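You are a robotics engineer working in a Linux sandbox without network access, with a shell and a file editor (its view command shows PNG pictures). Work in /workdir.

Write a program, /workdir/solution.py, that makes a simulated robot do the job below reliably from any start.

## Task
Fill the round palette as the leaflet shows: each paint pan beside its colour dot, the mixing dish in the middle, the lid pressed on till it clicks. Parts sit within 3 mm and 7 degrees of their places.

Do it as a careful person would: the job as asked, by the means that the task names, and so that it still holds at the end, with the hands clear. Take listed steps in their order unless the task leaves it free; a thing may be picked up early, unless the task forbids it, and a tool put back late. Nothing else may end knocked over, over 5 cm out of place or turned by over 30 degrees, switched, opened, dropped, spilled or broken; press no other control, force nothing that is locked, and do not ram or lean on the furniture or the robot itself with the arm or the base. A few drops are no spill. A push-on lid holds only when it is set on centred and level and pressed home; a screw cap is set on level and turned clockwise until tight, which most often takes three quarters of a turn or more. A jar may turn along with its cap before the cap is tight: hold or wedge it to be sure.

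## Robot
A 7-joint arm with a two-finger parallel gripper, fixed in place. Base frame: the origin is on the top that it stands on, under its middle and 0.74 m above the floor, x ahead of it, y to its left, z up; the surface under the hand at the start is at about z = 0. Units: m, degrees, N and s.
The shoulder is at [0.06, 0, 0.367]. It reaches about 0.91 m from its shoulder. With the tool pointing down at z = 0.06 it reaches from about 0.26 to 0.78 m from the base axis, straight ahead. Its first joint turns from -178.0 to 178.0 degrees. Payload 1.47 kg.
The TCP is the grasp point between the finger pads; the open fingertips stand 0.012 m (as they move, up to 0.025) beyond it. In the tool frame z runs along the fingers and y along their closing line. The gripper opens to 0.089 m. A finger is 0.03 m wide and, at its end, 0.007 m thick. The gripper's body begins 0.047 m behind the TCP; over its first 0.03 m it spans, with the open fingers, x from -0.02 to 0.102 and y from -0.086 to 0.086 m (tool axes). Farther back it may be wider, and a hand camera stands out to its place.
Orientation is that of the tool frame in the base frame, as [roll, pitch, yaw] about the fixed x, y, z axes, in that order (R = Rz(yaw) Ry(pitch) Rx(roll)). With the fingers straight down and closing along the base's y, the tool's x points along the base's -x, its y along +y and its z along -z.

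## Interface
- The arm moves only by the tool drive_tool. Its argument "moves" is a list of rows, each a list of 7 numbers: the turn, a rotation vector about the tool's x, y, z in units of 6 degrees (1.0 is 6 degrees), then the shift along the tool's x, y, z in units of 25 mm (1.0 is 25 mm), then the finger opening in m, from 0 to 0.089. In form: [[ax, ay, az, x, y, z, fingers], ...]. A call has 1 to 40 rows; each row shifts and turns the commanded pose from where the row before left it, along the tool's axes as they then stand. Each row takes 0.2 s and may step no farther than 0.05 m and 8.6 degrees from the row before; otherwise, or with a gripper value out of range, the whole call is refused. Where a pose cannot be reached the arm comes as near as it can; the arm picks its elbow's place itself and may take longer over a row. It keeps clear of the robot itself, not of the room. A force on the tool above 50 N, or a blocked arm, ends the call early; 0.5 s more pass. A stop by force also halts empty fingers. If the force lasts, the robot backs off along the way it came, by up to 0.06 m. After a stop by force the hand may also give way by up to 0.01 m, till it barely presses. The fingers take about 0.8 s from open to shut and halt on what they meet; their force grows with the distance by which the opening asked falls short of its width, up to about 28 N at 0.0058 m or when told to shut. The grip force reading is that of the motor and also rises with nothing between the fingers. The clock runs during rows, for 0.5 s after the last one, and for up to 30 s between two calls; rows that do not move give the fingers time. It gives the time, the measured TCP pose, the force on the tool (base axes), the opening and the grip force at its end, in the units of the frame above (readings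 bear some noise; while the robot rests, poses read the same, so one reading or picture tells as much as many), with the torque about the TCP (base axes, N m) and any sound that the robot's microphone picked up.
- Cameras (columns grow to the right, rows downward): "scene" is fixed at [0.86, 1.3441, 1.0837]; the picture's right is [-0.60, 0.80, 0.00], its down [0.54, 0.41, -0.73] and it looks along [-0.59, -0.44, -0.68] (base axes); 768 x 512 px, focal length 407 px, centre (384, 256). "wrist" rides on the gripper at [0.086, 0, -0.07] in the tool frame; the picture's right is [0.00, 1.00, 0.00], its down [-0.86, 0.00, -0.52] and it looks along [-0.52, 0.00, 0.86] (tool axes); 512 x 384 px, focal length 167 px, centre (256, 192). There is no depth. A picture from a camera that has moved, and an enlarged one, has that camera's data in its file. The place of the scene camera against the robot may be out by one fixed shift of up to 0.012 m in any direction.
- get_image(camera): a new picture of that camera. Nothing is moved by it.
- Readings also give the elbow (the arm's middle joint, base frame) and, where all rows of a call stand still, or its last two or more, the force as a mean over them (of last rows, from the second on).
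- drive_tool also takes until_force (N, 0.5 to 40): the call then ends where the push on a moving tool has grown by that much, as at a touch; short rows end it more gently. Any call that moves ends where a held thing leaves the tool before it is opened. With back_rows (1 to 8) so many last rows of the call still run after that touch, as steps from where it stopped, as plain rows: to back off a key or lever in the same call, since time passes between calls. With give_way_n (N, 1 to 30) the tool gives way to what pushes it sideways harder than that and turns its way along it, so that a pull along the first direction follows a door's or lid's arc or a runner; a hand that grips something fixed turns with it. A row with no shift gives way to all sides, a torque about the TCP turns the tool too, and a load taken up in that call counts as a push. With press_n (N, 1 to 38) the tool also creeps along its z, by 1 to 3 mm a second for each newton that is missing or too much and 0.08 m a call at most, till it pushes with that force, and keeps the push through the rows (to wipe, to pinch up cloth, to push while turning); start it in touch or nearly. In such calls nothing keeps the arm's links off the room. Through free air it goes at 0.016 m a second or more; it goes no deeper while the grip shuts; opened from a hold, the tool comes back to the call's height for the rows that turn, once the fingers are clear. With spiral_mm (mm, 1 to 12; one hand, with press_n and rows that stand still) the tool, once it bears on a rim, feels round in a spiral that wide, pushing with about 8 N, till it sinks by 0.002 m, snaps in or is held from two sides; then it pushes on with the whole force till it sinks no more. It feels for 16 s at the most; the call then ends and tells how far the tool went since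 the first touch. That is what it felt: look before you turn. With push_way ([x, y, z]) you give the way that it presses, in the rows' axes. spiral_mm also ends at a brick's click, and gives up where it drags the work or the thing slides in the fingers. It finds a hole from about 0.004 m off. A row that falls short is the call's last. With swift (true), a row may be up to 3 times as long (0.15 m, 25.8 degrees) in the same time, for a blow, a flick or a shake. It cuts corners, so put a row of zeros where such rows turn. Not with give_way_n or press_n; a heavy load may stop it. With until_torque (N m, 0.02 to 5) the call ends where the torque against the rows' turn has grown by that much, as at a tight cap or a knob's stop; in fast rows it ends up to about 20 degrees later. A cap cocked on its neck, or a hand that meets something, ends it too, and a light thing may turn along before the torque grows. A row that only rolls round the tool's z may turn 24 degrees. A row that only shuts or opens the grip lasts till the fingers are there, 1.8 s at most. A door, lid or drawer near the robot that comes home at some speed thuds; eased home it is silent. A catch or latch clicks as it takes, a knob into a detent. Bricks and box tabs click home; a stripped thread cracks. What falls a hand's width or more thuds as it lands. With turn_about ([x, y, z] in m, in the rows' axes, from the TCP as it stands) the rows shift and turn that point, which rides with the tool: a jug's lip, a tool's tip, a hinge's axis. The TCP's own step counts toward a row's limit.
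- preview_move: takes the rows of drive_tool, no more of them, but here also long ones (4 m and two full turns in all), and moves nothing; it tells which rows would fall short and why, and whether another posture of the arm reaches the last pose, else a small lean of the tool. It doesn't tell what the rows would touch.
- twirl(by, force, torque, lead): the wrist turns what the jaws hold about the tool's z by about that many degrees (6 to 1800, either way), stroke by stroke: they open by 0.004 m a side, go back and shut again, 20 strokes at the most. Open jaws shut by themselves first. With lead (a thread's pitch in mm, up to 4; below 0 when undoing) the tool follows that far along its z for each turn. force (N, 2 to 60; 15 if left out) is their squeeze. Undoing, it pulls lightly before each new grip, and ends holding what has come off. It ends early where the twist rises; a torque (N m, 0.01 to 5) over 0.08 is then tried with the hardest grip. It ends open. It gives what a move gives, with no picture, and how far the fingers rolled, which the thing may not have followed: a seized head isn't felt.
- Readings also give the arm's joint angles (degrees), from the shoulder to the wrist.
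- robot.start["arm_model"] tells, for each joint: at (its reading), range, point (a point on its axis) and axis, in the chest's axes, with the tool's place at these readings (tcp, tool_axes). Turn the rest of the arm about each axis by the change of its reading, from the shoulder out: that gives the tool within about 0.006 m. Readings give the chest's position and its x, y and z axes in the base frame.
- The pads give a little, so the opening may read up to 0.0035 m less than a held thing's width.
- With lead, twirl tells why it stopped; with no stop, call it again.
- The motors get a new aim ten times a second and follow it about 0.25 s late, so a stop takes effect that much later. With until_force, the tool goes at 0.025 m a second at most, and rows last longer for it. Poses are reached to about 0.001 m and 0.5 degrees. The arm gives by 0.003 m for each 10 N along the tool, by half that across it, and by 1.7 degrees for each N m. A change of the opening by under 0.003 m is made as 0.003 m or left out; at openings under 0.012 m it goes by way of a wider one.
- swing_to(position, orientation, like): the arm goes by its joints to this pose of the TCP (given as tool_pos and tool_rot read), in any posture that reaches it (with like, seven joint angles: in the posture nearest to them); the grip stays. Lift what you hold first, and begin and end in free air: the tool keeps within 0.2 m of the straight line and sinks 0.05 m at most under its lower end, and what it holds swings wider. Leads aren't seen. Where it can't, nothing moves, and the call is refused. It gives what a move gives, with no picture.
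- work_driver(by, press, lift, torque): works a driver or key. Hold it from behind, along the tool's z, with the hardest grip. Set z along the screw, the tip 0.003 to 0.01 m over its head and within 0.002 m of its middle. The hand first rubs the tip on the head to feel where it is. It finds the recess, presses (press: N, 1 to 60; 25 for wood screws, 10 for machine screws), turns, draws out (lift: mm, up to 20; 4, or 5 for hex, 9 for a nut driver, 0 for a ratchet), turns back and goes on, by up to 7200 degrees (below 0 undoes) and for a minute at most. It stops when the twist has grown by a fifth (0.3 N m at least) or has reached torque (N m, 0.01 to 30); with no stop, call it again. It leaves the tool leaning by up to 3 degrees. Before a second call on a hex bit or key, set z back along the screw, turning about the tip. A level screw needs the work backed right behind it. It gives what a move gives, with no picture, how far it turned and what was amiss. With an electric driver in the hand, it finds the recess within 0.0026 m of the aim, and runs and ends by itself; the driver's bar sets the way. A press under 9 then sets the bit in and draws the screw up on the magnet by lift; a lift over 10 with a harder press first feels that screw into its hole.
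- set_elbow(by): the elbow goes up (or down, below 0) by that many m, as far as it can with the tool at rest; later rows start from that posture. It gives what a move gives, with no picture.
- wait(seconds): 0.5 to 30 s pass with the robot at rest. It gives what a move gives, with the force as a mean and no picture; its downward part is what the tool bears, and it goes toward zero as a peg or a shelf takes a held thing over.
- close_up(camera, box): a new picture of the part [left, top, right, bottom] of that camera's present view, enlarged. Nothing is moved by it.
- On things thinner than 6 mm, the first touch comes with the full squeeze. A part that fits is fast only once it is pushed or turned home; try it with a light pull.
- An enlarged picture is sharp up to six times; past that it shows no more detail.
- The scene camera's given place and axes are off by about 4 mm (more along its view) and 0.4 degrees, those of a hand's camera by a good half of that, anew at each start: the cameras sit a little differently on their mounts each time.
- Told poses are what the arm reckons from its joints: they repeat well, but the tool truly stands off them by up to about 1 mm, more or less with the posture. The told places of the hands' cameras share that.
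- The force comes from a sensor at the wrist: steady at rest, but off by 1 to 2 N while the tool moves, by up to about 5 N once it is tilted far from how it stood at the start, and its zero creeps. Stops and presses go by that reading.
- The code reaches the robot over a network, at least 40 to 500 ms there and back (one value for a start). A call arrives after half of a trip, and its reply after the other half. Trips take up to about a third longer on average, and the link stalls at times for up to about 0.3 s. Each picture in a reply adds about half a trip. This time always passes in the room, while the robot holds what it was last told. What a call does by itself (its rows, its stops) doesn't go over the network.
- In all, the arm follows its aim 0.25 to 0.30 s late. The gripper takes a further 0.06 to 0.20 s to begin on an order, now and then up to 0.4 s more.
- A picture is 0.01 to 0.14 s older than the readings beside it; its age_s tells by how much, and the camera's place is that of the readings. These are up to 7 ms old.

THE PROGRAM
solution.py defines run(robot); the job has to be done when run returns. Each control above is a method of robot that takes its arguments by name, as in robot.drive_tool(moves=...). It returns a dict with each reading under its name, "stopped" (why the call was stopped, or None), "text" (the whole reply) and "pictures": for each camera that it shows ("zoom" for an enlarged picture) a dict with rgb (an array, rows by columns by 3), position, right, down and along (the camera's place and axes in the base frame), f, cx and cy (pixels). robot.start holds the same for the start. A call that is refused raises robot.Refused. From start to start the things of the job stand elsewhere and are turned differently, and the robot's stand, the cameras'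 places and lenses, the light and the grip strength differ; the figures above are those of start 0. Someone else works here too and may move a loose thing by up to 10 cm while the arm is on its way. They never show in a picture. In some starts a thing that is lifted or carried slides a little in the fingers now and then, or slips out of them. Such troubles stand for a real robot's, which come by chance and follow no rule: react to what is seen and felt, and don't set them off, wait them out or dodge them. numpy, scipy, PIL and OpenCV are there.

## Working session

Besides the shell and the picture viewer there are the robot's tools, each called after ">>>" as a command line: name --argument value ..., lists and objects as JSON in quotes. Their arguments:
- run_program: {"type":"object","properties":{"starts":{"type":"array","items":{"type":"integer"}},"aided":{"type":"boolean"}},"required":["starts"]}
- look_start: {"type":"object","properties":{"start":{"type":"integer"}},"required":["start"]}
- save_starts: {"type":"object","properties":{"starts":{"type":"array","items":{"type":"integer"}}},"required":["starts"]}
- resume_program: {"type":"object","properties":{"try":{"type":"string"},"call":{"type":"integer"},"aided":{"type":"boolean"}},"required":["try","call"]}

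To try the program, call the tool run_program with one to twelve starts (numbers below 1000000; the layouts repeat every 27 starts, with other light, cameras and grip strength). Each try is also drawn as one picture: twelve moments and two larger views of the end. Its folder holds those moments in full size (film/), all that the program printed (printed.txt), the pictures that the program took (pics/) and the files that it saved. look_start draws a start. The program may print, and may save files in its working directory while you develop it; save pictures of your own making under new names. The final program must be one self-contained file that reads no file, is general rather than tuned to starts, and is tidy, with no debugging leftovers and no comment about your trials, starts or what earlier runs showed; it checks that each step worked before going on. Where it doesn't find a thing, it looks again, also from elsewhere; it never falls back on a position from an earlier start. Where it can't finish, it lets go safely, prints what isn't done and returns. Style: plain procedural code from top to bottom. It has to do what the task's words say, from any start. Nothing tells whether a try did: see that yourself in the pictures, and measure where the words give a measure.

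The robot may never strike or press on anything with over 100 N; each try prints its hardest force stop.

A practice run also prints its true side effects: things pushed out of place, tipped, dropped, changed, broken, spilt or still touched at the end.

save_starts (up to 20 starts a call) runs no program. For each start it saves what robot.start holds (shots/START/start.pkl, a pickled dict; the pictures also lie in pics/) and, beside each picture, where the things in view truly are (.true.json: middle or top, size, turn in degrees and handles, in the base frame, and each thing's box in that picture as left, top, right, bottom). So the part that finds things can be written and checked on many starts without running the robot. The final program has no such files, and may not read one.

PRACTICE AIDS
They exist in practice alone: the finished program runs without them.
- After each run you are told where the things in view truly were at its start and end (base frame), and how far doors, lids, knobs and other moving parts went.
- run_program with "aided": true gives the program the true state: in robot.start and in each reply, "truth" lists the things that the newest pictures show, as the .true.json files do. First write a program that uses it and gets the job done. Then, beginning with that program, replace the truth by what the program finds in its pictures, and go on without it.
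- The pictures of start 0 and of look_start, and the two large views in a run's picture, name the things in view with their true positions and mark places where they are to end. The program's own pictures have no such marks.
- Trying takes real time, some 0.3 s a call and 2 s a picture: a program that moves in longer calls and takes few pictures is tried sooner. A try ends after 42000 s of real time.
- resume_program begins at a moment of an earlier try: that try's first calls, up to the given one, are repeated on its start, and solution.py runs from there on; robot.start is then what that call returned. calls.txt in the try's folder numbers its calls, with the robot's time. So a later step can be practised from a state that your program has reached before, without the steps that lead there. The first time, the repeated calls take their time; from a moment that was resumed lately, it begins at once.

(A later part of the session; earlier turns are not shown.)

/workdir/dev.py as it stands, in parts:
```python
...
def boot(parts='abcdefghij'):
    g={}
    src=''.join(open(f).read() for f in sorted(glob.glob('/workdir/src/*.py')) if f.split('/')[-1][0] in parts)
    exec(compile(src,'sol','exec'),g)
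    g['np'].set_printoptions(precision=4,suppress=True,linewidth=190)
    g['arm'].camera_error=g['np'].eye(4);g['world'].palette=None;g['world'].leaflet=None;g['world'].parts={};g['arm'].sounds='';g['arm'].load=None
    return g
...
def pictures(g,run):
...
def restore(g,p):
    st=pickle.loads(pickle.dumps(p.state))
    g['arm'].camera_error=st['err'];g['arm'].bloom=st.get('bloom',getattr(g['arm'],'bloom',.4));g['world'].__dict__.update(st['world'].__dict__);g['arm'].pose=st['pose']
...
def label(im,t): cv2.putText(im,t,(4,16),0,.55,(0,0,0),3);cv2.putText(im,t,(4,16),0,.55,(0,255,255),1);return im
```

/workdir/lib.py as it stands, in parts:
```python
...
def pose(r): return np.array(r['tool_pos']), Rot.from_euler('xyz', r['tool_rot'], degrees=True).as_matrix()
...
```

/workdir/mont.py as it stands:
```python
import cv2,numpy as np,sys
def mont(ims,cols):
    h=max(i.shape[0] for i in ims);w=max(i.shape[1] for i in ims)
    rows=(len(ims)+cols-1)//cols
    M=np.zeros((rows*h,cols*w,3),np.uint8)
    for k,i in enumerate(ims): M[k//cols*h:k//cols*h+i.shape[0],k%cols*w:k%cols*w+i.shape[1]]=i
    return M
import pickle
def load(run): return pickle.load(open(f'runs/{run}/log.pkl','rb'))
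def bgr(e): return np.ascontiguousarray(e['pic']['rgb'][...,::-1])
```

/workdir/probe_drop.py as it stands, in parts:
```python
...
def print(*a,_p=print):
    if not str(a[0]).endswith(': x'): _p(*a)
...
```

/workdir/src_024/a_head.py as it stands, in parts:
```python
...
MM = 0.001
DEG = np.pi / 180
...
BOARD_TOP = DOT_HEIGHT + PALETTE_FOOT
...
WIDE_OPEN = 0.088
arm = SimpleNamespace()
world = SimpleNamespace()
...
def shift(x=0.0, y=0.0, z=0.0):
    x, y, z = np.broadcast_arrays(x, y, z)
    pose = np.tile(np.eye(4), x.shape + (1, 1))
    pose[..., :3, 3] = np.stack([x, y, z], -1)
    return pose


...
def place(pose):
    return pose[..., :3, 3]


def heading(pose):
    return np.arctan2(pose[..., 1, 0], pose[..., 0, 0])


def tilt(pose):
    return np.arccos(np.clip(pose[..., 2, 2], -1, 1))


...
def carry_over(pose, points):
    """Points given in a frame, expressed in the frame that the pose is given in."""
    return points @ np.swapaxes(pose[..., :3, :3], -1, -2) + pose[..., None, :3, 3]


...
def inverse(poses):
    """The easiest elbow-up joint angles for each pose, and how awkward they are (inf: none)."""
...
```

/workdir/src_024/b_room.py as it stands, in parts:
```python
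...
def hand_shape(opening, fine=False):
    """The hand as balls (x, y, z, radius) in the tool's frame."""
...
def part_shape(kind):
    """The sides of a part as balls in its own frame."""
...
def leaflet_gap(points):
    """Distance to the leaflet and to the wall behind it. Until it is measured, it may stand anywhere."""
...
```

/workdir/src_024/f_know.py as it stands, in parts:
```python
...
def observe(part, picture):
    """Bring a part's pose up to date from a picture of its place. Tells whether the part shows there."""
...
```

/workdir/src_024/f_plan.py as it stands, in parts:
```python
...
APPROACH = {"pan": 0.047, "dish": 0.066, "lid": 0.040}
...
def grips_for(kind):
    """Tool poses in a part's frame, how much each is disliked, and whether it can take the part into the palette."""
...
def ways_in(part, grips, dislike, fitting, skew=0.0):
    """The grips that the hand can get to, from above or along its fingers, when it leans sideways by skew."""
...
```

```bash
cd /workdir && cat dev.py | head -60; cat show.py; python3 show.py 025_start50 760 768
```

```text
import pickle,time,json,sys,glob
def boot(parts='abcdefghij'):
    g={}
    src=''.join(open(f).read() for f in sorted(glob.glob('/workdir/src/*.py')) if f.split('/')[-1][0] in parts)
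    exec(compile(src,'sol','exec'),g)
    g['np'].set_printoptions(precision=4,suppress=True,linewidth=190)
    g['arm'].camera_error=g['np'].eye(4);g['world'].palette=None;g['world'].leaflet=None;g['world'].parts={};g['arm'].sounds='';g['arm'].load=None
    return g
def truth_of(s):
    T={}
    for c in('scene','wrist'):
        for t in json.load(open(f'/workdir/shots/{s}/pics/000_{c}.true.json'))['things']: T[t['name']]=t
    return T
import cv2,numpy as np
from mont import mont
def calls(run): return pickle.load(open(glob.glob(f'/workdir/runs/{run}*/log.pkl')[0],'rb'))
def pictures(g,run):
    "pictures of a run; each has .tag .T(truth) .state .i"
    out=[]
    for i,e in enumerate(calls(run)):
        if 'state' not in e: continue
        st=pickle.loads(e['state']);raw=dict(list(e['pics'].values())[0]);raw['rgb']=cv2.imdecode(raw['rgb'],1)
        g['arm'].pose=st['pose'];g['arm'].reply={'opening':st['opening']}
        p=g['read_picture'](raw);p.tag=e['tag'];p.T=e['T'];p.state=st;p.i=i;out.append(p)
    return out
def restore(g,p):
    st=pickle.loads(pickle.dumps(p.state))
    g['arm'].camera_error=st['err'];g['arm'].bloom=st.get('bloom',getattr(g['arm'],'bloom',.4));g['world'].__dict__.update(st['world'].__dict__);g['arm'].pose=st['pose']
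def bgr(p): return np.ascontiguousarray(p.rgb[...,::-1])
def label(im,t): cv2.putText(im,t,(4,16),0,.55,(0,0,0),3);cv2.putText(im,t,(4,16),0,.55,(0,255,255),1);return im
from dev import *
g=boot();P=pictures(g,sys.argv[1])
a=int(sys.argv[2]) if len(sys.argv)>2 else 0;b=int(sys.argv[3]) if len(sys.argv)>3 else 10**6
ims=[label(bgr(p),f'{p.i} {p.tag} z{p.f/166.6:.1f}') for p in P if a<=p.i<=b]
n=len(ims);cols=2 if n<=4 else 3 if n<=9 else 4 if n<=16 else 5
M=mont(ims,cols)
if M.shape[1]>2000: M=cv2.resize(M,None,fx=2000/M.shape[1],fy=2000/M.shape[1],interpolation=cv2.INTER_AREA)
cv2.imwrite('m1.png',M)
```

View /workdir/m1.png

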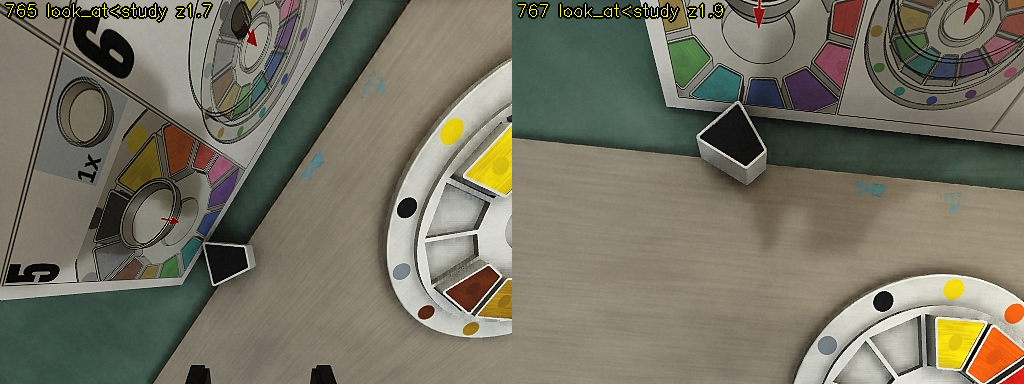

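```bash
cd /workdir && cat > t_50.py <<'E'
from dev import *
g=boot();globals().update(g)
P=pictures(g,'025_start50');p=[p for p in P if p.i==767][0];restore(g,p)
arm.opening=WIDE_OPEN
part=world.parts['black'];observe(part,p)
print(place(part.pose),tilt(part.pose)/DEG,heading(part.pose)/DEG, 'leaflet',place(world.leaflet.pose),heading(world.leaflet.pose)/DEG,world.leaflet.slope/DEG)
print('gap leaflet',leaflet_gap(carry_over(part.pose,part_shape('pan')[:,:3])).min())
grips,dislike,fitting=grips_for('pan')
tools=part.pose@grips
for k in range(len(tools)):
    pts=carry_over(tools[k],hand_shape(APPROACH['pan'],True)[:,:3]);r=hand_shape(APPROACH['pan'],True)[:,3]
    lg=(leaflet_gap(pts)-6*MM-r).min();fl=(pts[:,2]-BOARD_TOP*(r>0)-r).min()
    c=inverse(tools[k][None])[1][0]
    if lg>-0.012: print(k,round(dislike[k],2),'leaf %.1f floor %.1f ik %.1f'%(lg/MM,fl/MM,c),tools[k][:3,2].round(2))
o=ways_in(part,grips,dislike,fitting);print(len(o),[round(x.cost,1) for x in o])
for shallower, skew in ((0, 12 * DEG), (0, -12 * DEG), (4.5 * MM, 0)):
    o=ways_in(part, shift(z=shallower) @ grips, dislike + 400 * shallower, np.zeros_like(fitting), skew);print(len(o),[round(x.cost,1) for x in o])
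E
python3 t_50.py
```

```text
[ 0.6065 -0.0594  0.0259] 20.611270539257255 -89.26893799630146 leaflet [ 0.5013 -0.1842  0.    ] -135.22242959994043 59.823474561697715
gap leaflet -0.002891525527317933
42 0.8 leaf -11.5 floor 12.1 ik 0.1 [-0.17 -0.51 -0.84]
52 1.3 leaf -10.2 floor 11.2 ik 0.2 [-0.13 -0.65 -0.75]
60 2.0 leaf -11.6 floor 8.6 ik 0.2 [-0.09 -0.77 -0.63]
62 2.3 leaf -9.4 floor 9.4 ik 0.2 [-0.09 -0.77 -0.63]
93 1.8 leaf -11.5 floor 12.1 ik 0.1 [-0.17 -0.51 -0.84]
0 []
0 []
0 []
0 []
```

>>> run_program --starts '[112,113,115,116,119,122]' --aided false

```text
start 112: the program ran to its end; ended at 630 s after 398 calls; force stops 0; side effects: none; picture: runs/026_start112/film.png
truly, at the start (base frame, m): yellow paint pan middle [0.447, -0.142, 0.018], turned 149.0 degrees; orange paint pan middle [0.105, -0.188, 0.018], turned 160.0 degrees; red paint pan middle [0.575, -0.278, 0.018], turned -175.0 degrees; pink paint pan middle [0.708, -0.219, 0.018], turned 85.0 degrees; purple paint pan middle [0.173, -0.213, 0.018], turned 12.0 degrees; blue paint pan middle [0.512, -0.374, 0.018], turned 28.0 degrees; teal paint pan middle [0.562, -0.22, 0.018], turned 93.0 degrees; green paint pan middle [0.04, -0.188, 0.018], turned 160.0 degrees; gold paint pan middle [0.504, -0.307, 0.018], turned -100.0 degrees; brown paint pan middle [0.655, -0.278, 0.018], turned -155.0 degrees; grey paint pan middle [-0.025, -0.188, 0.018], turned 172.0 degrees; black paint pan middle [0.625, -0.338, 0.018], turned 97.0 degrees; mixing dish middle [0.646, -0.436, 0.02], turned -29.0 degrees; clear palette lid middle [0.075, -0.343, 0.033], turned 180.0 degrees
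truly, at the end (base frame, m): yellow paint pan middle [0.331, -0.357, 0.029], turned 180.0 degrees; orange paint pan middle [0.3, -0.349, 0.029], turned 150.0 degrees; red paint pan middle [0.28, -0.328, 0.029], turned 120.0 degrees; pink paint pan middle [0.271, -0.298, 0.029], turned 89.0 degrees; purple paint pan middle [0.279, -0.269, 0.029], turned 60.0 degrees; blue paint pan middle [0.301, -0.247, 0.029], turned 30.0 degrees; teal paint pan middle [0.33, -0.239, 0.029], turned 0.0 degrees; green paint pan middle [0.361, -0.247, 0.029], turned -30.0 degrees; gold paint pan middle [0.381, -0.269, 0.029], turned -60.0 degrees; brown paint pan middle [0.389, -0.298, 0.029], turned -90.0 degrees; grey paint pan middle [0.381, -0.328, 0.029], turned -120.0 degrees; black paint pan middle [0.361, -0.349, 0.029], turned -150.0 degrees; mixing dish middle [0.331, -0.299, 0.031], turned -54.0 degrees; clear palette lid middle [0.33, -0.298, 0.044], turned -139.0 degrees; round palette middle [0.33, -0.298, 0.018], turned -180.0 degrees; palette board middle [0.33, -0.298, 0.005], turned -180.0 degrees
Done: the palette is filled and its lid has clicked.

start 113: the program ran to its end; ended at 791 s after 487 calls; force stops 0; side effects: none; picture: runs/026_start113/film.png
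truly, at the start (base frame, m): yellow paint pan middle [0.421, 0.218, 0.018], turned 75.0 degrees; orange paint pan middle [0.207, -0.059, 0.018], turned -155.0 degrees; red paint pan middle [0.588, 0.22, 0.018], turned 55.0 degrees; pink paint pan middle [0.572, 0.439, 0.009], turned 144.0 degrees; purple paint pan middle [0.257, -0.009, 0.018], turned -143.0 degrees; blue paint pan middle [0.607, 0.093, 0.018], turned -120.0 degrees; teal paint pan middle [0.514, 0.398, 0.009], turned 166.0 degrees; green paint pan middle [0.161, -0.105, 0.018], turned -155.0 degrees; gold paint pan middle [0.547, 0.153, 0.018], turned -130.0 degrees; brown paint pan middle [0.711, 0.288, 0.018], turned -156.0 degrees; grey paint pan middle [0.115, -0.151, 0.018], turned -143.0 degrees; black paint pan middle [0.663, 0.15, 0.018], turned -120.0 degrees; mixing dish middle [0.727, 0.199, 0.02], turned -135.0 degrees; clear palette lid middle [0.296, -0.19, 0.033], turned -135.0 degrees; leaflet middle [0.647, -0.172, 0.133], turned -136.0 degrees; round palette middle [0.444, 0.023, 0.018], turned -135.0 degrees
truly, at the end (base frame, m): yellow paint pan middle [0.486, -0.02, 0.029], turned -135.0 degrees; orange paint pan middle [0.46, -0.034, 0.029], turned -165.0 degrees; red paint pan middle [0.429, -0.034, 0.029], turned 165.0 degrees; pink paint pan middle [0.403, -0.019, 0.029], turned 135.0 degrees; purple paint pan middle [0.388, 0.007, 0.029], turned 105.0 degrees; blue paint pan middle [0.387, 0.038, 0.029], turned 75.0 degrees; teal paint pan middle [0.403, 0.064, 0.029], turned 45.0 degrees; green paint pan middle [0.43, 0.08, 0.029], turned 15.0 degrees; gold paint pan middle [0.459, 0.079, 0.029], turned -15.0 degrees; brown paint pan middle [0.486, 0.064,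 0.029], turned -45.0 degrees; grey paint pan middle [0.502, 0.038, 0.029], turned -75.0 degrees; black paint pan middle [0.502, 0.008, 0.029], turned -105.0 degrees; mixing dish middle [0.444, 0.023, 0.031], turned -165.0 degrees; clear palette lid middle [0.444, 0.023, 0.044], turned -91.0 degrees; round palette middle [0.444, 0.023, 0.018], turned -135.0 degrees; palette board middle [0.444, 0.023, 0.005], turned -135.0 degrees
purple: it has slipped out of the fingers
teal: it has slipped out of the fingers
Done: the palette is filled and its lid has clicked.

start 115: the program ran to its end; ended at 633 s after 411 calls; force stops 0; side effects: none; picture: runs/026_start115/film.png
truly, at the start (base frame, m): yellow paint pan middle [0.487, 0.213, 0.018], turned -123.0 degrees; orange paint pan middle [0.207, -0.059, 0.018], turned -155.0 degrees; red paint pan middle [0.626, 0.201, 0.018], turned 36.0 degrees; pink paint pan middle [0.577, 0.39, 0.018], turned -149.0 degrees; purple paint pan middle [0.255, 0.076, 0.015], turned -175.0 degrees; blue paint pan middle [0.672, 0.074, 0.018], turned 44.0 degrees; teal paint pan middle [0.518, 0.337, 0.016], turned 128.0 degrees; green paint pan middle [0.161, -0.105, 0.018], turned -155.0 degrees; gold paint pan middle [0.54, 0.181, 0.018], turned 40.0 degrees; brown paint pan middle [0.691, 0.327, 0.018], turned 166.0 degrees; grey paint pan middle [0.115, -0.151, 0.018], turned -143.0 degrees; black paint pan middle [0.663, 0.15, 0.018], turned -120.0 degrees; mixing dish middle [0.713, 0.23, 0.02], turned 117.0 degrees; clear palette lid middle [0.296, -0.19, 0.033], turned -135.0 degrees; round palette middle [0.444, 0.023, 0.018], turned -135.0 degrees; palette board middle [0.444, 0.023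, 0.005], turned -135.0 degrees
truly, at the end (base frame, m): yellow paint pan middle [0.486, -0.019, 0.029], turned -135.0 degrees; orange paint pan middle [0.46, -0.034, 0.029], turned -165.0 degrees; red paint pan middle [0.429, -0.034, 0.029], turned 165.0 degrees; pink paint pan middle [0.403, -0.019, 0.029], turned 136.0 degrees; purple paint pan middle [0.388, 0.007, 0.029], turned 105.0 degrees; blue paint pan middle [0.388, 0.038, 0.029], turned 75.0 degrees; teal paint pan middle [0.403, 0.065, 0.029], turned 45.0 degrees; green paint pan middle [0.43, 0.08, 0.029], turned 15.0 degrees; gold paint pan middle [0.46, 0.08, 0.029], turned -15.0 degrees; brown paint pan middle [0.486, 0.064, 0.029], turned -45.0 degrees; grey paint pan middle [0.502, 0.037, 0.029], turned -75.0 degrees; black paint pan middle [0.501, 0.007, 0.029], turned -105.0 degrees; mixing dish middle [0.444, 0.022, 0.031], turned 86.0 degrees; clear palette lid middle [0.444, 0.023, 0.044], turned -98.0 degrees; round palette middle [0.444, 0.023, 0.018], turned -135.0 degrees; palette board middle [0.444, 0.023, 0.005], turned -135.0 degrees
truly, parts that move: window handle turns from 0 (shut) to 90 (open) degrees: 0 at the start, 0 to 0 on the way, 0 at the end
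yellow: it has slipped out of the fingers
Done: the palette is filled and its lid has clicked.

start 116: the program ran to its end; ended at 871 s after 439 calls; force stops 0; side effects: none; picture: runs/026_start116/film.png
truly, at the start (base frame, m): yellow paint pan middle [0.479, -0.145, 0.018], turned 141.0 degrees; orange paint pan middle [0.105, -0.188, 0.018], turned 160.0 degrees; red paint pan middle [0.632, -0.306, 0.018], turned -17.0 degrees; pink paint pan middle [0.693, -0.171, 0.018], turned -131.0 degrees; purple paint pan middle [0.227, -0.123, 0.014], turned 0.0 degrees; blue paint pan middle [0.476, -0.415, 0.018], turned -74.0 degrees; teal paint pan middle [0.575, -0.171, 0.018], turned -24.0 degrees; green paint pan middle [0.04, -0.188, 0.018], turned 160.0 degrees; gold paint pan middle [0.495, -0.278, 0.018], turned -175.0 degrees; brown paint pan middle [0.718, -0.269, 0.018], turned -147.0 degrees; black paint pan middle [0.566, -0.352, 0.018], turned -162.0 degrees; mixing dish middle [0.662, -0.439, 0.02], turned -131.0 degrees; clear palette lid middle [0.075, -0.343, 0.033], turned -180.0 degrees; round palette middle [0.33, -0.298, 0.018], turned -180.0 degrees; palette board middle [0.33, -0.298, 0.005], turned -180.0 degrees
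truly, at the end (base frame, m): yellow paint pan middle [0.331, -0.357, 0.029], turned -180.0 degrees; orange paint pan middle [0.301, -0.35, 0.029], turned 150.0 degrees; red paint pan middle [0.278, -0.327, 0.029], turned 120.0 degrees; pink paint pan middle [0.271, -0.298, 0.029], turned 90.0 degrees; purple paint pan middle [0.28, -0.269, 0.029], turned 60.0 degrees; blue paint pan middle [0.301, -0.248, 0.029], turned 30.0 degrees; teal paint pan middle [0.33, -0.239, 0.029], turned 0.0 degrees; green paint pan middle [0.361, -0.247, 0.029], turned -30.0 degrees; gold paint pan middle [0.382, -0.269, 0.029], turned -60.0 degrees; brown paint pan middle [0.389, -0.298, 0.029], turned -90.0 degrees; grey paint pan middle [0.382, -0.328, 0.029], turned -120.0 degrees; black paint pan middle [0.36, -0.349, 0.029], turned -150.0 degrees; mixing dish middle [0.33, -0.297, 0.031], turned -161.0 degrees; clear palette lid middle [0.33, -0.298, 0.044], turned -140.0 degrees; round palette middle [0.33, -0.298, 0.018], turned -180.0 degrees; palette board middle [0.33, -0.298, 0.005], turned -180.0 degrees
truly, parts that move: window handle turns from 0 (shut) to 90 (open) degrees: 0 at the start, 0 to 0 on the way, 0 at the end
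green: it has slipped out of the fingers
Done: the palette is filled and its lid has clicked.

start 119: the program ran to its end; ended at 617 s after 399 calls; force stops 0; side effects: none; picture: runs/026_start119/film.png
truly, at the start (base frame, m): yellow paint pan middle [0.495, -0.193, 0.018], turned -168.0 degrees; orange paint pan middle [0.105, -0.188, 0.018], turned 160.0 degrees; red paint pan middle [0.575, -0.278, 0.018], turned -175.0 degrees; pink paint pan middle [0.707, -0.197, 0.018], turned 8.0 degrees; purple paint pan middle [0.235, -0.145, 0.018], turned 19.0 degrees; blue paint pan middle [0.473, -0.425, 0.018], turned 123.0 degrees; teal paint pan middle [0.575, -0.193, 0.018], turned -168.0 degrees; green paint pan middle [0.04, -0.188, 0.018], turned 160.0 degrees; gold paint pan middle [0.477, -0.252, 0.018], turned -3.0 degrees; brown paint pan middle [0.646, -0.255, 0.018], turned -32.0 degrees; grey paint pan middle [-0.025, -0.188, 0.018], turned 172.0 degrees; black paint pan middle [0.57, -0.379, 0.018], turned -105.0 degrees; mixing dish middle [0.672, -0.457, 0.02], turned 76.0 degrees; clear palette lid middle [0.075, -0.343, 0.033], turned 180.0 degrees; leaflet middle [0.33, -0.573, 0.133], turned 180.0 degrees; round palette middle [0.33, -0.298, 0.018], turned -180.0 degrees
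truly, at the end (base frame, m): yellow paint pan middle [0.33, -0.357, 0.029], turned -180.0 degrees; orange paint pan middle [0.301, -0.349, 0.029], turned 150.0 degrees; red paint pan middle [0.278, -0.327, 0.029], turned 120.0 degrees; pink paint pan middle [0.271, -0.298, 0.029], turned 90.0 degrees; purple paint pan middle [0.278, -0.269, 0.029], turned 60.0 degrees; blue paint pan middle [0.3, -0.247, 0.029], turned 30.0 degrees; teal paint pan middle [0.329, -0.239, 0.029], turned 0.0 degrees; green paint pan middle [0.36, -0.248, 0.029], turned -30.0 degrees; gold paint pan middle [0.381, -0.269, 0.029], turned -60.0 degrees; brown paint pan middle [0.389, -0.298, 0.029], turned -90.0 degrees; grey paint pan middle [0.382, -0.327, 0.029], turned -120.0 degrees; black paint pan middle [0.36, -0.349, 0.029], turned -150.0 degrees; mixing dish middle [0.33, -0.299, 0.031], turned 48.0 degrees; clear palette lid middle [0.33, -0.298, 0.044], turned -139.0 degrees; round palette middle [0.33, -0.298, 0.018], turned -180.0 degrees; palette board middle [0.33, -0.298, 0.005], turned -180.0 degrees
orange: it has slipped out of the fingers
Done: the palette is filled and its lid has clicked.

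start 122: the program ran to its end; ended at 934 s after 549 calls; force stops 0; side effects: none; picture: runs/026_start122/film.png
truly, at the start (base frame, m): yellow paint pan middle [0.512, 0.212, 0.018], turned -150.0 degrees; orange paint pan middle [0.207, -0.059, 0.018], turned -155.0 degrees; red paint pan middle [0.603, 0.21, 0.018], turned -130.0 degrees; pink paint pan middle [0.62, 0.428, 0.013], turned 180.0 degrees; purple paint pan middle [0.246, 0.035, 0.018], turned -120.0 degrees; blue paint pan middle [0.607, 0.126, 0.018], turned -99.0 degrees; teal paint pan middle [0.548, 0.305, 0.018], turned -96.0 degrees; green paint pan middle [0.161, -0.105, 0.018], turned -155.0 degrees; gold paint pan middle [0.547, 0.153, 0.018], turned -130.0 degrees; brown paint pan middle [0.692, 0.294, 0.018], turned -143.0 degrees; grey paint pan middle [0.115, -0.151, 0.018], turned -143.0 degrees; black paint pan middle [0.7, 0.127, 0.018], turned -55.0 degrees; mixing dish middle [0.74, 0.217, 0.02], turned -35.0 degrees; clear palette lid middle [0.296, -0.19, 0.033], turned -135.0 degrees; round palette middle [0.444, 0.023, 0.018], turned -135.0 degrees; palette board middle [0.444, 0.023, 0.005], turned -135.0 degrees
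truly, at the end (base frame, m): yellow paint pan middle [0.486, -0.019, 0.029], turned -135.0 degrees; orange paint pan middle [0.461, -0.035, 0.029], turned -165.0 degrees; red paint pan middle [0.43, -0.034, 0.029], turned 165.0 degrees; pink paint pan middle [0.402, -0.019, 0.029], turned 135.0 degrees; purple paint pan middle [0.387, 0.008, 0.029], turned 105.0 degrees; blue paint pan middle [0.387, 0.037, 0.029], turned 75.0 degrees; teal paint pan middle [0.403, 0.064, 0.029], turned 45.0 degrees; green paint pan middle [0.43, 0.08, 0.029], turned 15.0 degrees; gold paint pan middle [0.459, 0.079, 0.029], turned -15.0 degrees; brown paint pan middle [0.486, 0.064, 0.029], turned -45.0 degrees; grey paint pan middle [0.501, 0.038, 0.029], turned -75.0 degrees; black paint pan middle [0.501, 0.007, 0.029], turned -105.0 degrees; mixing dish middle [0.444, 0.023, 0.031], turned -74.0 degrees; clear palette lid middle [0.445, 0.022, 0.044], turned -98.0 degrees; round palette middle [0.445, 0.022, 0.018], turned -135.0 degrees; palette board middle [0.444, 0.023, 0.005], turned -135.0 degrees
truly, parts that move: window handle turns from 0 (shut) to 90 (open) degrees: 0 at the start, 0 to 0 on the way, 0 at the end
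orange: the arm would fall short
teal: it has slipped out of the fingers
Done: the palette is filled and its lid has clicked.
```

>>> run_program --starts '[123,125,126,128,130,131]' --aided false

```text
start 123: the program ran to its end; ended at 680 s after 425 calls; force stops 0; side effects: none; picture: runs/027_start123/film.png
truly, at the start (base frame, m): yellow paint pan middle [0.487, 0.213, 0.018], turned -123.0 degrees; orange paint pan middle [0.218, -0.044, 0.018], turned -126.0 degrees; red paint pan middle [0.603, 0.21, 0.018], turned -130.0 degrees; pink paint pan middle [0.66, 0.388, 0.013], turned 143.0 degrees; purple paint pan middle [0.208, 0.041, 0.012], turned 156.0 degrees; blue paint pan middle [0.617, 0.08, 0.018], turned 110.0 degrees; teal paint pan middle [0.521, 0.278, 0.018], turned -136.0 degrees; green paint pan middle [0.161, -0.105, 0.018], turned -155.0 degrees; gold paint pan middle [0.547, 0.153, 0.018], turned -130.0 degrees; brown paint pan middle [0.675, 0.292, 0.018], turned 127.0 degrees; grey paint pan middle [0.115, -0.151, 0.018], turned -143.0 degrees; black paint pan middle [0.738, 0.092, 0.018], turned 76.0 degrees; mixing dish middle [0.757, 0.263, 0.02], turned 97.0 degrees; clear palette lid middle [0.296, -0.19, 0.033], turned -135.0 degrees; round palette middle [0.444, 0.023, 0.018], turned -135.0 degrees; palette board middle [0.444, 0.023, 0.005], turned -135.0 degrees
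truly, at the end (base frame, m): yellow paint pan middle [0.486, -0.02, 0.029], turned -135.0 degrees; orange paint pan middle [0.459, -0.035, 0.029], turned -165.0 degrees; red paint pan middle [0.429, -0.035, 0.029], turned 165.0 degrees; pink paint pan middle [0.402, -0.019, 0.029], turned 135.0 degrees; purple paint pan middle [0.387, 0.008, 0.029], turned 105.0 degrees; blue paint pan middle [0.387, 0.038, 0.029], turned 75.0 degrees; teal paint pan middle [0.402, 0.064, 0.029], turned 45.0 degrees; green paint pan middle [0.429, 0.08, 0.029], turned 15.0 degrees; gold paint pan middle [0.459, 0.079, 0.029], turned -15.0 degrees; brown paint pan middle [0.486, 0.065, 0.029], turned -45.0 degrees; grey paint pan middle [0.502, 0.038, 0.029], turned -75.0 degrees; black paint pan middle [0.501, 0.007, 0.029], turned -106.0 degrees; mixing dish middle [0.444, 0.022, 0.031], turned 87.0 degrees; clear palette lid middle [0.444, 0.023, 0.044], turned -100.0 degrees; round palette middle [0.444, 0.023, 0.018], turned -135.0 degrees; palette board middle [0.444, 0.023, 0.005], turned -135.0 degrees
truly, parts that move: window handle turns from 0 (shut) to 90 (open) degrees: 0 at the start, 0 to 0 on the way, 0 at the end
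Done: the palette is filled and its lid has clicked.

start 125: the program ran to its end; ended at 782 s after 466 calls; force stops 0; side effects: none; picture: runs/027_start125/film.png
truly, at the start (base frame, m): yellow paint pan middle [0.487, 0.213, 0.018], turned -123.0 degrees; orange paint pan middle [0.244, -0.035, 0.018], turned -79.0 degrees; red paint pan middle [0.603, 0.21, 0.018], turned -130.0 degrees; pink paint pan middle [0.614, 0.435, 0.012], turned 112.0 degrees; purple paint pan middle [0.188, 0.031, 0.009], turned -130.0 degrees; blue paint pan middle [0.63, 0.088, 0.018], turned -104.0 degrees; teal paint pan middle [0.45, 0.294, 0.012], turned -170.0 degrees; green paint pan middle [0.161, -0.105, 0.018], turned -155.0 degrees; gold paint pan middle [0.547, 0.153, 0.018], turned -130.0 degrees; brown paint pan middle [0.689, 0.307, 0.018], turned 65.0 degrees; black paint pan middle [0.663, 0.15, 0.018], turned -120.0 degrees; mixing dish middle [0.711, 0.213, 0.02], turned 102.0 degrees; clear palette lid middle [0.296, -0.19, 0.033], turned -135.0 degrees; round palette middle [0.444, 0.023, 0.018], turned -135.0 degrees; palette board middle [0.444, 0.023, 0.005], turned -135.0 degrees; leaflet middle [0.627, -0.19, 0.133], turned -135.0 degrees
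truly, at the end (base frame, m): yellow paint pan middle [0.486, -0.02, 0.029], turned -135.0 degrees; orange paint pan middle [0.46, -0.034, 0.029], turned -165.0 degrees; red paint pan middle [0.43, -0.035, 0.029], turned 165.0 degrees; pink paint pan middle [0.403, -0.019, 0.029], turned 135.0 degrees; purple paint pan middle [0.388, 0.008, 0.029], turned 105.0 degrees; blue paint pan middle [0.387, 0.037, 0.029], turned 75.0 degrees; teal paint pan middle [0.402, 0.065, 0.029], turned 45.0 degrees; green paint pan middle [0.43, 0.08, 0.029], turned 15.0 degrees; gold paint pan middle [0.459, 0.08, 0.029], turned -15.0 degrees; brown paint pan middle [0.486, 0.065, 0.029], turned -45.0 degrees; grey paint pan middle [0.502, 0.037, 0.029], turned -75.0 degrees; black paint pan middle [0.502, 0.007, 0.029], turned -105.0 degrees; mixing dish middle [0.445, 0.023, 0.031], turned 73.0 degrees; clear palette lid middle [0.445, 0.023, 0.044], turned -94.0 degrees; round palette middle [0.445, 0.023, 0.018], turned -135.0 degrees; palette board middle [0.444, 0.023, 0.005], turned -135.0 degrees
lid: it has slipped out of the fingers
Done: the palette is filled and its lid has clicked.

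start 126: the program ran to its end; ended at 720 s after 437 calls; force stops 0; side effects: none; picture: runs/027_start126/film.png
truly, at the start (base frame, m): yellow paint pan middle [0.505, 0.191, 0.018], turned -43.0 degrees; orange paint pan middle [0.232, -0.091, 0.018], turned 30.0 degrees; red paint pan middle [0.603, 0.21, 0.018], turned -130.0 degrees; pink paint pan middle [0.578, 0.332, 0.018], turned -137.0 degrees; purple paint pan middle [0.257, -0.009, 0.018], turned -143.0 degrees; blue paint pan middle [0.632, 0.049, 0.018], turned 69.0 degrees; teal paint pan middle [0.511, 0.303, 0.018], turned 108.0 degrees; green paint pan middle [0.161, -0.105, 0.018], turned -155.0 degrees; gold paint pan middle [0.555, 0.121, 0.018], turned 112.0 degrees; brown paint pan middle [0.63, 0.267, 0.018], turned -122.0 degrees; grey paint pan middle [0.115, -0.151, 0.018], turned -143.0 degrees; black paint pan middle [0.668, 0.126, 0.018], turned -24.0 degrees; mixing dish middle [0.719, 0.224, 0.02], turned 68.0 degrees; clear palette lid middle [0.264, -0.265, 0.033], turned 43.0 degrees; round palette middle [0.444, 0.023, 0.018], turned -135.0 degrees; palette board middle [0.444, 0.023, 0.005], turned -135.0 degrees
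truly, at the end (base frame, m): yellow paint pan middle [0.486, -0.02, 0.029], turned -135.0 degrees; orange paint pan middle [0.46, -0.034, 0.029], turned -165.0 degrees; red paint pan middle [0.429, -0.034, 0.029], turned 165.0 degrees; pink paint pan middle [0.403, -0.02, 0.029], turned 135.0 degrees; purple paint pan middle [0.388, 0.008, 0.029], turned 105.0 degrees; blue paint pan middle [0.387, 0.038, 0.029], turned 75.0 degrees; teal paint pan middle [0.402, 0.064, 0.029], turned 45.0 degrees; green paint pan middle [0.43, 0.08, 0.029], turned 15.0 degrees; gold paint pan middle [0.459, 0.08, 0.029], turned -15.0 degrees; brown paint pan middle [0.486, 0.065, 0.029], turned -45.0 degrees; grey paint pan middle [0.502, 0.039, 0.029], turned -75.0 degrees; black paint pan middle [0.501, 0.007, 0.029], turned -105.0 degrees; mixing dish middle [0.444, 0.023, 0.031], turned 38.0 degrees; clear palette lid middle [0.444, 0.023, 0.044], turned 97.0 degrees; round palette middle [0.444, 0.023, 0.018], turned -135.0 degrees; palette board middle [0.444, 0.023, 0.005], turned -135.0 degrees
truly, parts that move: window handle turns from 0 (shut) to 90 (open) degrees: 0 at the start, 0 to 0 on the way, 0 at the end
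dish: it has slipped out of the fingers
Done: the palette is filled and its lid has clicked.

start 128: the program ran to its end; ended at 633 s after 408 calls; force stops 0; side effects: none; picture: runs/027_start128/film.png
truly, at the start (base frame, m): yellow paint pan middle [0.509, -0.21, 0.018], turned -83.0 degrees; orange paint pan middle [0.105, -0.188, 0.018], turned 160.0 degrees; red paint pan middle [0.595, -0.302, 0.018], turned -59.0 degrees; pink paint pan middle [0.689, -0.137, 0.018], turned 45.0 degrees; purple paint pan middle [0.235, -0.142, 0.018], turned -65.0 degrees; blue paint pan middle [0.485, -0.372, 0.018], turned -38.0 degrees; teal paint pan middle [0.575, -0.193, 0.018], turned -168.0 degrees; green paint pan middle [0.04, -0.188, 0.018], turned 160.0 degrees; gold paint pan middle [0.511, -0.263, 0.018], turned -175.0 degrees; brown paint pan middle [0.744, -0.402, 0.009], turned -2.0 degrees; black paint pan middle [0.566, -0.378, 0.018], turned -73.0 degrees; mixing dish middle [0.663, -0.416, 0.02], turned -149.0 degrees; clear palette lid middle [0.075, -0.343, 0.033], turned 180.0 degrees
truly, at the end (base frame, m): yellow paint pan middle [0.33, -0.357, 0.029], turned -180.0 degrees; orange paint pan middle [0.301, -0.349, 0.029], turned 150.0 degrees; red paint pan middle [0.28, -0.328, 0.029], turned 120.0 degrees; pink paint pan middle [0.271, -0.298, 0.029], turned 90.0 degrees; purple paint pan middle [0.28, -0.269, 0.029], turned 60.0 degrees; blue paint pan middle [0.301, -0.246, 0.029], turned 30.0 degrees; teal paint pan middle [0.33, -0.239, 0.029], turned 0.0 degrees; green paint pan middle [0.36, -0.247, 0.029], turned -30.0 degrees; gold paint pan middle [0.382, -0.269, 0.029], turned -60.0 degrees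; brown paint pan middle [0.389, -0.298, 0.029], turned -90.0 degrees; grey paint pan middle [0.382, -0.327, 0.029], turned -120.0 degrees; black paint pan middle [0.36, -0.349, 0.029], turned -150.0 degrees; mixing dish middle [0.331, -0.298, 0.031], turned -179.0 degrees; clear palette lid middle [0.33, -0.298, 0.044], turned -143.0 degrees; round palette middle [0.33, -0.298, 0.018], turned -180.0 degrees; palette board middle [0.33, -0.298, 0.005], turned -180.0 degrees
Done: the palette is filled and its lid has clicked.

start 130: the program ran to its end; ended at 689 s after 433 calls; force stops 0; side effects: none; picture: runs/027_start130/film.png
truly, at the start (base frame, m): yellow paint pan middle [0.486, 0.189, 0.018], turned -58.0 degrees; orange paint pan middle [0.231, -0.07, 0.018], turned 141.0 degrees; red paint pan middle [0.603, 0.21, 0.018], turned -130.0 degrees; pink paint pan middle [0.571, 0.392, 0.016], turned 91.0 degrees; purple paint pan middle [0.224, 0.055, 0.014], turned 34.0 degrees; blue paint pan middle [0.661, 0.053, 0.018], turned 41.0 degrees; teal paint pan middle [0.513, 0.244, 0.018], turned 50.0 degrees; gold paint pan middle [0.547, 0.153, 0.018], turned -130.0 degrees; brown paint pan middle [0.645, 0.262, 0.018], turned -29.0 degrees; black paint pan middle [0.693, 0.191, 0.018], turned -133.0 degrees; mixing dish middle [0.747, 0.238, 0.02], turned -79.0 degrees; clear palette lid middle [0.296, -0.19, 0.033], turned -135.0 degrees
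truly, at the end (base frame, m): yellow paint pan middle [0.486, -0.02, 0.029], turned -135.0 degrees; orange paint pan middle [0.459, -0.035, 0.029], turned -165.0 degrees; red paint pan middle [0.429, -0.035, 0.029], turned 166.0 degrees; pink paint pan middle [0.403, -0.019, 0.029], turned 134.0 degrees; purple paint pan middle [0.388, 0.007, 0.029], turned 105.0 degrees; blue paint pan middle [0.387, 0.037, 0.029], turned 75.0 degrees; teal paint pan middle [0.403, 0.064, 0.029], turned 45.0 degrees; green paint pan middle [0.43, 0.08, 0.029], turned 15.0 degrees; gold paint pan middle [0.459, 0.079, 0.029], turned -15.0 degrees; brown paint pan middle [0.486, 0.065, 0.029], turned -45.0 degrees; grey paint pan middle [0.502, 0.037, 0.029], turned -75.0 degrees; black paint pan middle [0.501, 0.008, 0.029], turned -105.0 degrees; mixing dish middle [0.444, 0.022, 0.031], turned -108.0 degrees; clear palette lid middle [0.444, 0.022, 0.044], turned -90.0 degrees; round palette middle [0.444, 0.022, 0.018], turned -135.0 degrees; palette board middle [0.444, 0.023, 0.005], turned -135.0 degrees
Done: the palette is filled and its lid has clicked.

start 131: the program ran to its end; ended at 687 s after 433 calls; force stops 0; side effects: none; picture: runs/027_start131/film.png
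truly, at the start (base frame, m): yellow paint pan middle [0.416, 0.143, 0.018], turned -123.0 degrees; orange paint pan middle [0.136, -0.129, 0.018], turned -155.0 degrees; red paint pan middle [0.532, 0.139, 0.018], turned -130.0 degrees; pink paint pan middle [0.519, 0.281, 0.018], turned 91.0 degrees; purple paint pan middle [0.156, -0.049, 0.018], turned 38.0 degrees; blue paint pan middle [0.553, -0.03, 0.018], turned 145.0 degrees; teal paint pan middle [0.45, 0.223, 0.018], turned 4.0 degrees; gold paint pan middle [0.508, 0.075, 0.018], turned -51.0 degrees; brown paint pan middle [0.589, 0.196, 0.018], turned -110.0 degrees; black paint pan middle [0.684, 0.05, 0.018], turned 34.0 degrees; mixing dish middle [0.68, 0.216, 0.017], turned -91.0 degrees; clear palette lid middle [0.225, -0.26, 0.033], turned -135.0 degrees; leaflet middle [0.574, -0.255, 0.133], turned -135.0 degrees; round palette middle [0.373, -0.048, 0.018], turned -135.0 degrees; palette board middle [0.373, -0.048, 0.005], turned -135.0 degrees
truly, at the end (base frame, m): yellow paint pan middle [0.415, -0.09, 0.029], turned -135.0 degrees; orange paint pan middle [0.389, -0.105, 0.029], turned -166.0 degrees; red paint pan middle [0.359, -0.105, 0.029], turned 165.0 degrees; pink paint pan middle [0.332, -0.09, 0.029], turned 135.0 degrees; purple paint pan middle [0.317, -0.064, 0.029], turned 105.0 degrees; blue paint pan middle [0.317, -0.033, 0.029], turned 75.0 degrees; teal paint pan middle [0.332, -0.006, 0.029], turned 45.0 degrees; green paint pan middle [0.358, 0.009, 0.029], turned 15.0 degrees; gold paint pan middle [0.388, 0.009, 0.029], turned -15.0 degrees; brown paint pan middle [0.416, -0.007, 0.029], turned -45.0 degrees; grey paint pan middle [0.43, -0.033, 0.029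], turned -75.0 degrees; black paint pan middle [0.43, -0.064, 0.029], turned -105.0 degrees; mixing dish middle [0.373, -0.049, 0.031], turned -26.0 degrees; clear palette lid middle [0.374, -0.048, 0.044], turned -84.0 degrees; round palette middle [0.374, -0.048, 0.018], turned -135.0 degrees; palette board middle [0.373, -0.048, 0.005], turned -135.0 degrees
truly, parts that move: window handle turns from 0 (shut) to 90 (open) degrees: 0 at the start, 0 to 0 on the way, 0 at the end
orange: the hand is held up on its way down
Done: the palette is filled and its lid has clicked.
```

```bash
cd /workdir && cat > t_final.py <<'E'
import numpy as np
# per start: palette x y yaw | 12 pans x y yaw | dish x y | lid x y   (mm, degrees; from the true end lists)
D={
112:"330 -298 -180|331 -357 180,300 -349 150,280 -328 120,271 -298 89,279 -269 60,301 -247 30,330 -239 0,361 -247 -30,381 -269 -60,389 -298 -90,381 -328 -120,361 -349 -150|331 -299|330 -298",
113:"444 23 -135|486 -20 -135,460 -34 -165,429 -34 165,403 -19 135,388 7 105,387 38 75,403 64 45,430 80 15,459 79 -15,486 64 -45,502 38 -75,502 8 -105|444 23|444 23",
115:"444 23 -135|486 -19 -135,460 -34 -165,429 -34 165,403 -19 136,388 7 105,388 38 75,403 65 45,430 80 15,460 80 -15,486 64 -45,502 37 -75,501 7 -105|444 22|444 23",
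116:"330 -298 -180|331 -357 -180,301 -350 150,278 -327 120,271 -298 90,280 -269 60,301 -248 30,330 -239 0,361 -247 -30,382 -269 -60,389 -298 -90,382 -328 -120,360 -349 -150|330 -297|330 -298",
119:"330 -298 -180|330 -357 -180,301 -349 150,278 -327 120,271 -298 90,278 -269 60,300 -247 30,329 -239 0,360 -248 -30,381 -269 -60,389 -298 -90,382 -327 -120,360 -349 -150|330 -299|330 -298",
122:"445 22 -135|486 -19 -135,461 -35 -165,430 -34 165,402 -19 135,387 8 105,387 37 75,403 64 45,430 80 15,459 79 -15,486 64 -45,501 38 -75,501 7 -105|444 23|445 22",
123:"444 23 -135|486 -20 -135,459 -35 -165,429 -35 165,402 -19 135,387 8 105,387 38 75,402 64 45,429 80 15,459 79 -15,486 65 -45,502 38 -75,501 7 -106|444 22|444 23",
125:"445 23 -135|486 -20 -135,460 -34 -165,430 -35 165,403 -19 135,388 8 105,387 37 75,402 65 45,430 80 15,459 80 -15,486 65 -45,502 37 -75,502 7 -105|445 23|445 23",
126:"444 23 -135|486 -20 -135,460 -34 -165,429 -34 165,403 -20 135,388 8 105,387 38 75,402 64 45,430 80 15,459 80 -15,486 65 -45,502 39 -75,501 7 -105|444 23|444 23",
128:"330 -298 -180|330 -357 -180,301 -349 150,280 -328 120,271 -298 90,280 -269 60,301 -246 30,330 -239 0,360 -247 -30,382 -269 -60,389 -298 -90,382 -327 -120,360 -349 -150|331 -298|330 -298",
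130:"444 22 -135|486 -20 -135,459 -35 -165,429 -35 166,403 -19 134,388 7 105,387 37 75,403 64 45,430 80 15,459 79 -15,486 65 -45,502 37 -75,501 8 -105|444 22|444 22",
131:"374 -48 -135|415 -90 -135,389 -105 -166,359 -105 165,332 -90 135,317 -64 105,317 -33 75,332 -6 45,358 9 15,388 9 -15,416 -7 -45,430 -33 -75,430 -64 -105|373 -49|374 -48"}
for s,t in D.items():
    P,pans,d,l=t.split('|');P=np.array(P.split(),float);pans=np.array([p.split() for p in pans.split(',')],float)
    yaw=P[2]-30*np.arange(12);a=np.radians(yaw+90)
    e=np.hypot(pans[:,0]-P[0]-59*np.cos(a),pans[:,1]-P[1]-59*np.sin(a));r=np.abs((pans[:,2]-yaw+180)%360-180)
    print(s,'pans max %.1f mm %.0f deg, dish %.1f, lid %.1f'%(e.max(),r.max(),*[np.hypot(*(np.array(x.split(),float)-P[:2])) for x in(d,l)]))
E
python3 t_final.py; cmp solution.py runs/027_start131/solution.py && cmp solution.py runs/026_start112/solution.py && echo same file; grep -nE "open\(|pickle|truth|import " solution.py; python3 -m pyflakes solution.py 2>&1 | head -3
```

```text
112 pans max 1.5 mm 1 deg, dish 1.4, lid 0.0
113 pans max 1.3 mm 0 deg, dish 0.0, lid 0.0
115 pans max 1.6 mm 1 deg, dish 1.0, lid 0.0
116 pans max 1.5 mm 0 deg, dish 1.0, lid 0.0
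119 pans max 1.2 mm 0 deg, dish 1.0, lid 0.0
122 pans max 1.6 mm 0 deg, dish 1.4, lid 0.0
123 pans max 1.3 mm 1 deg, dish 1.0, lid 0.0
125 pans max 1.6 mm 0 deg, dish 0.0, lid 0.0
126 pans max 1.5 mm 0 deg, dish 0.0, lid 0.0
128 pans max 1.2 mm 0 deg, dish 1.0, lid 0.0
130 pans max 1.6 mm 1 deg, dish 0.0, lid 0.0
131 pans max 1.3 mm 1 deg, dish 1.4, lid 0.0
same file
6:from types import SimpleNamespace
8:import cv2
9:import numpy as np
10:from scipy.ndimage import gaussian_filter1d
11:from scipy.optimize import least_squares, linear_sum_assignment
12:from scipy.spatial.transform import Rotation
python3.13: No module named pyflakes
```

View /workdir/runs/027_start125/film.png

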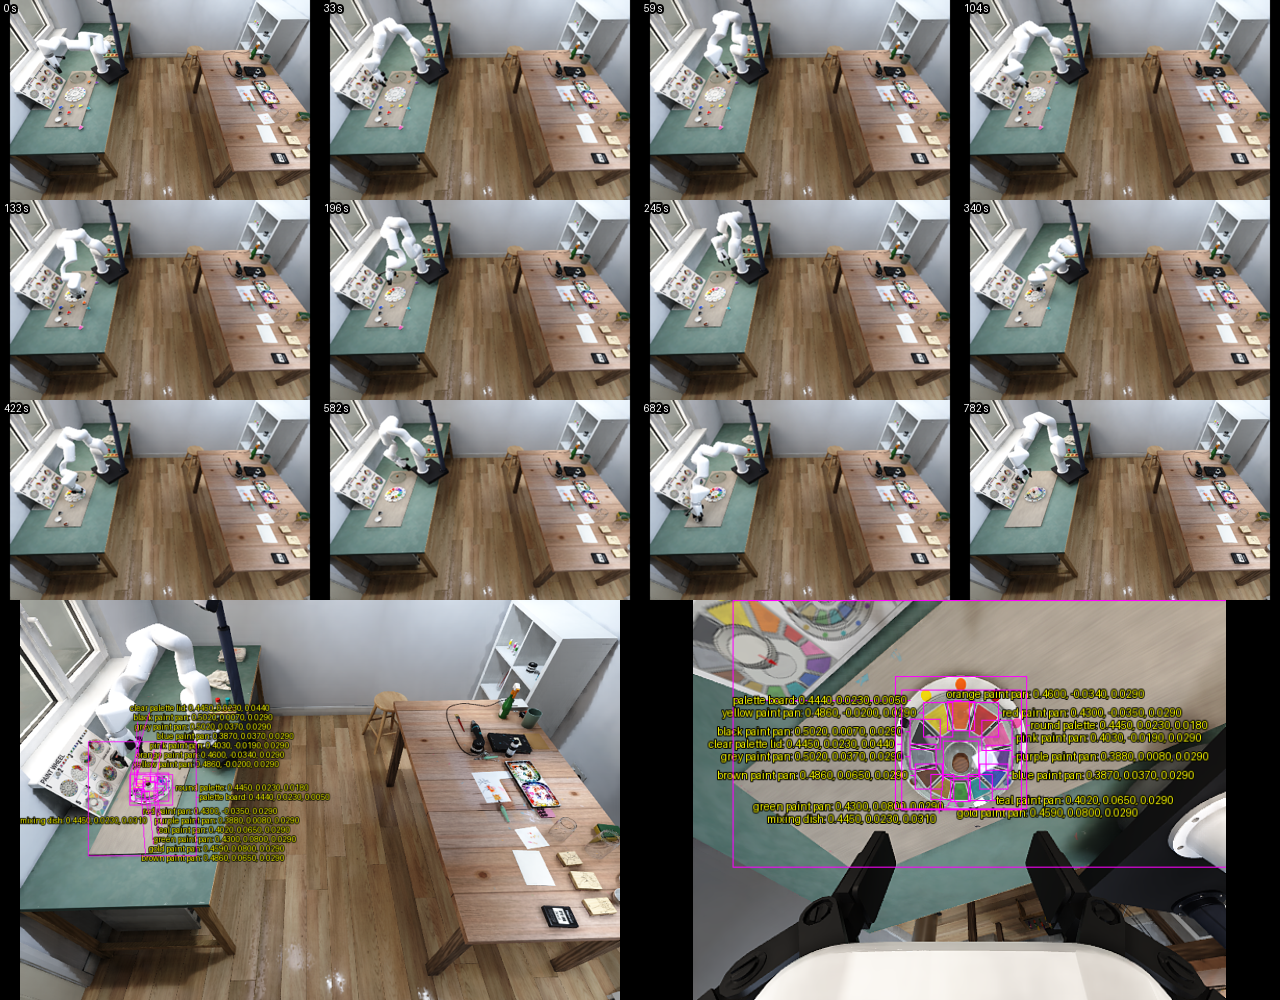

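```bash
cd /workdir && head -c 900 runs/027_start131/calls.txt; echo; echo ...; for d in runs/026_* runs/027_*; do echo "== $d $(grep -ciE 'stopped|force' $d/calls.txt) $(grep -ciE 'thud' $d/calls.txt)"; done; grep -nE "until_force.: 5" runs/027_start131/calls.txt | cut -c1-260 | head -6; ls runs/027_start131 runs/027_start131/pics | head -20
```

```text
1 1.0 s drive_tool
2 5.3 s swing_to
3 5.3 s get_image
4 7.0 s swing_to
5 7.0 s get_image
6 8.4 s swing_to
7 8.4 s get_image
8 10.9 s swing_to
9 11.0 s close_up
10 12.6 s swing_to
11 14.1 s swing_to
12 14.2 s close_up
13 18.1 s swing_to
14 21.9 s swing_to
15 22.0 s close_up
16 23.7 s swing_to
17 23.8 s close_up
18 25.3 s swing_to
19 26.6 s swing_to
20 26.7 s close_up
21 27.6 s drive_tool
22 29.0 s swing_to
23 29.1 s close_up
24 31.7 s swing_to
25 31.8 s close_up
26 34.3 s swing_to
27 34.4 s close_up
28 37.4 s swing_to
29 37.4 s close_up
30 40.2 s swing_to
31 41.5 s swing_to
32 41.6 s close_up
33 44.6 s swing_to
34 45.9 s swing_to
35 46.0 s close_up
36 47.7 s swing_to
37 49.2 s swing_to
38 50.9 s swing_to
39 51.0 s close_up
40 53.9 s drive_tool
41 56.7 s swing_to
42 59.4 s swing_to
43 62.2 s swing_to
44 62.3 s close_up
45 65.3 s drive_tool
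46 65.4 s close_up
47 65.6 s preview_move
48 68.6 
...
== runs/026_start112 0 0
== runs/026_start113 0 0
== runs/026_start115 0 0
== runs/026_start116 0 0
== runs/026_start119 0 0
== runs/026_start122 0 0
== runs/027_start123 0 0
== runs/027_start125 0 0
== runs/027_start126 0 0
== runs/027_start128 0 0
== runs/027_start130 0 0
== runs/027_start131 0 0
runs/027_start131:
calls.txt
film
film.png
pics
printed.txt
solution.py

runs/027_start131/pics:
000_scene.json
000_scene.png
000_wrist.json
000_wrist.png
004_wrist.json
004_wrist.png
006_wrist.json
006_wrist.png
008_wrist.json
008_wrist.png
011_zoom.json
```

```bash
cd /workdir && sed -n 56,92p runs/027_start131/calls.txt | tr '\n' ';'; echo; python3 - <<'E'
import glob,cv2
from mont import mont
from dev import label
fs=[f for f in sorted(glob.glob('runs/027_start131/pics/*.png')) if 52<=int(f.split('/')[-1][:3])<=78]
print([f.split('/')[-1] for f in fs])
cv2.imwrite('m1.png',mont([label(cv2.resize(cv2.imread(f),(512,384)),f.split('/')[-1]) for f in fs[:9]],3))
E
```

```text
56 80.5 s drive_tool;57 82.5 s drive_tool;58 84.5 s drive_tool;59 84.5 s close_up;60 84.7 s close_up;61 86.2 s swing_to;62 87.5 s swing_to;63 87.6 s close_up;64 89.3 s swing_to;65 89.3 s close_up;66 91.3 s drive_tool;67 93.0 s swing_to;68 94.5 s swing_to;69 96.0 s swing_to;70 97.6 s swing_to;71 100.2 s drive_tool;72 102.0 s drive_tool;73 103.3 s swing_to;74 103.3 s close_up;75 107.7 s swing_to;76 111.6 s swing_to;77 111.6 s close_up;78 113.1 s drive_tool;79 114.9 s swing_to;80 116.5 s swing_to;81 118.3 s swing_to;82 121.6 s drive_tool;83 121.6 s preview_move;84 124.6 s drive_tool;85 126.4 s drive_tool;86 128.0 s drive_tool;87 132.2 s drive_tool;88 133.0 s drive_tool;89 135.8 s drive_tool;90 138.8 s drive_tool;91 140.3 s drive_tool;92 142.3 s drive_tool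;
['055_zoom.png', '057_zoom.png', '065_zoom.png', '066_zoom.png', '073_zoom.png', '074_zoom.png', '078_zoom.png']
```

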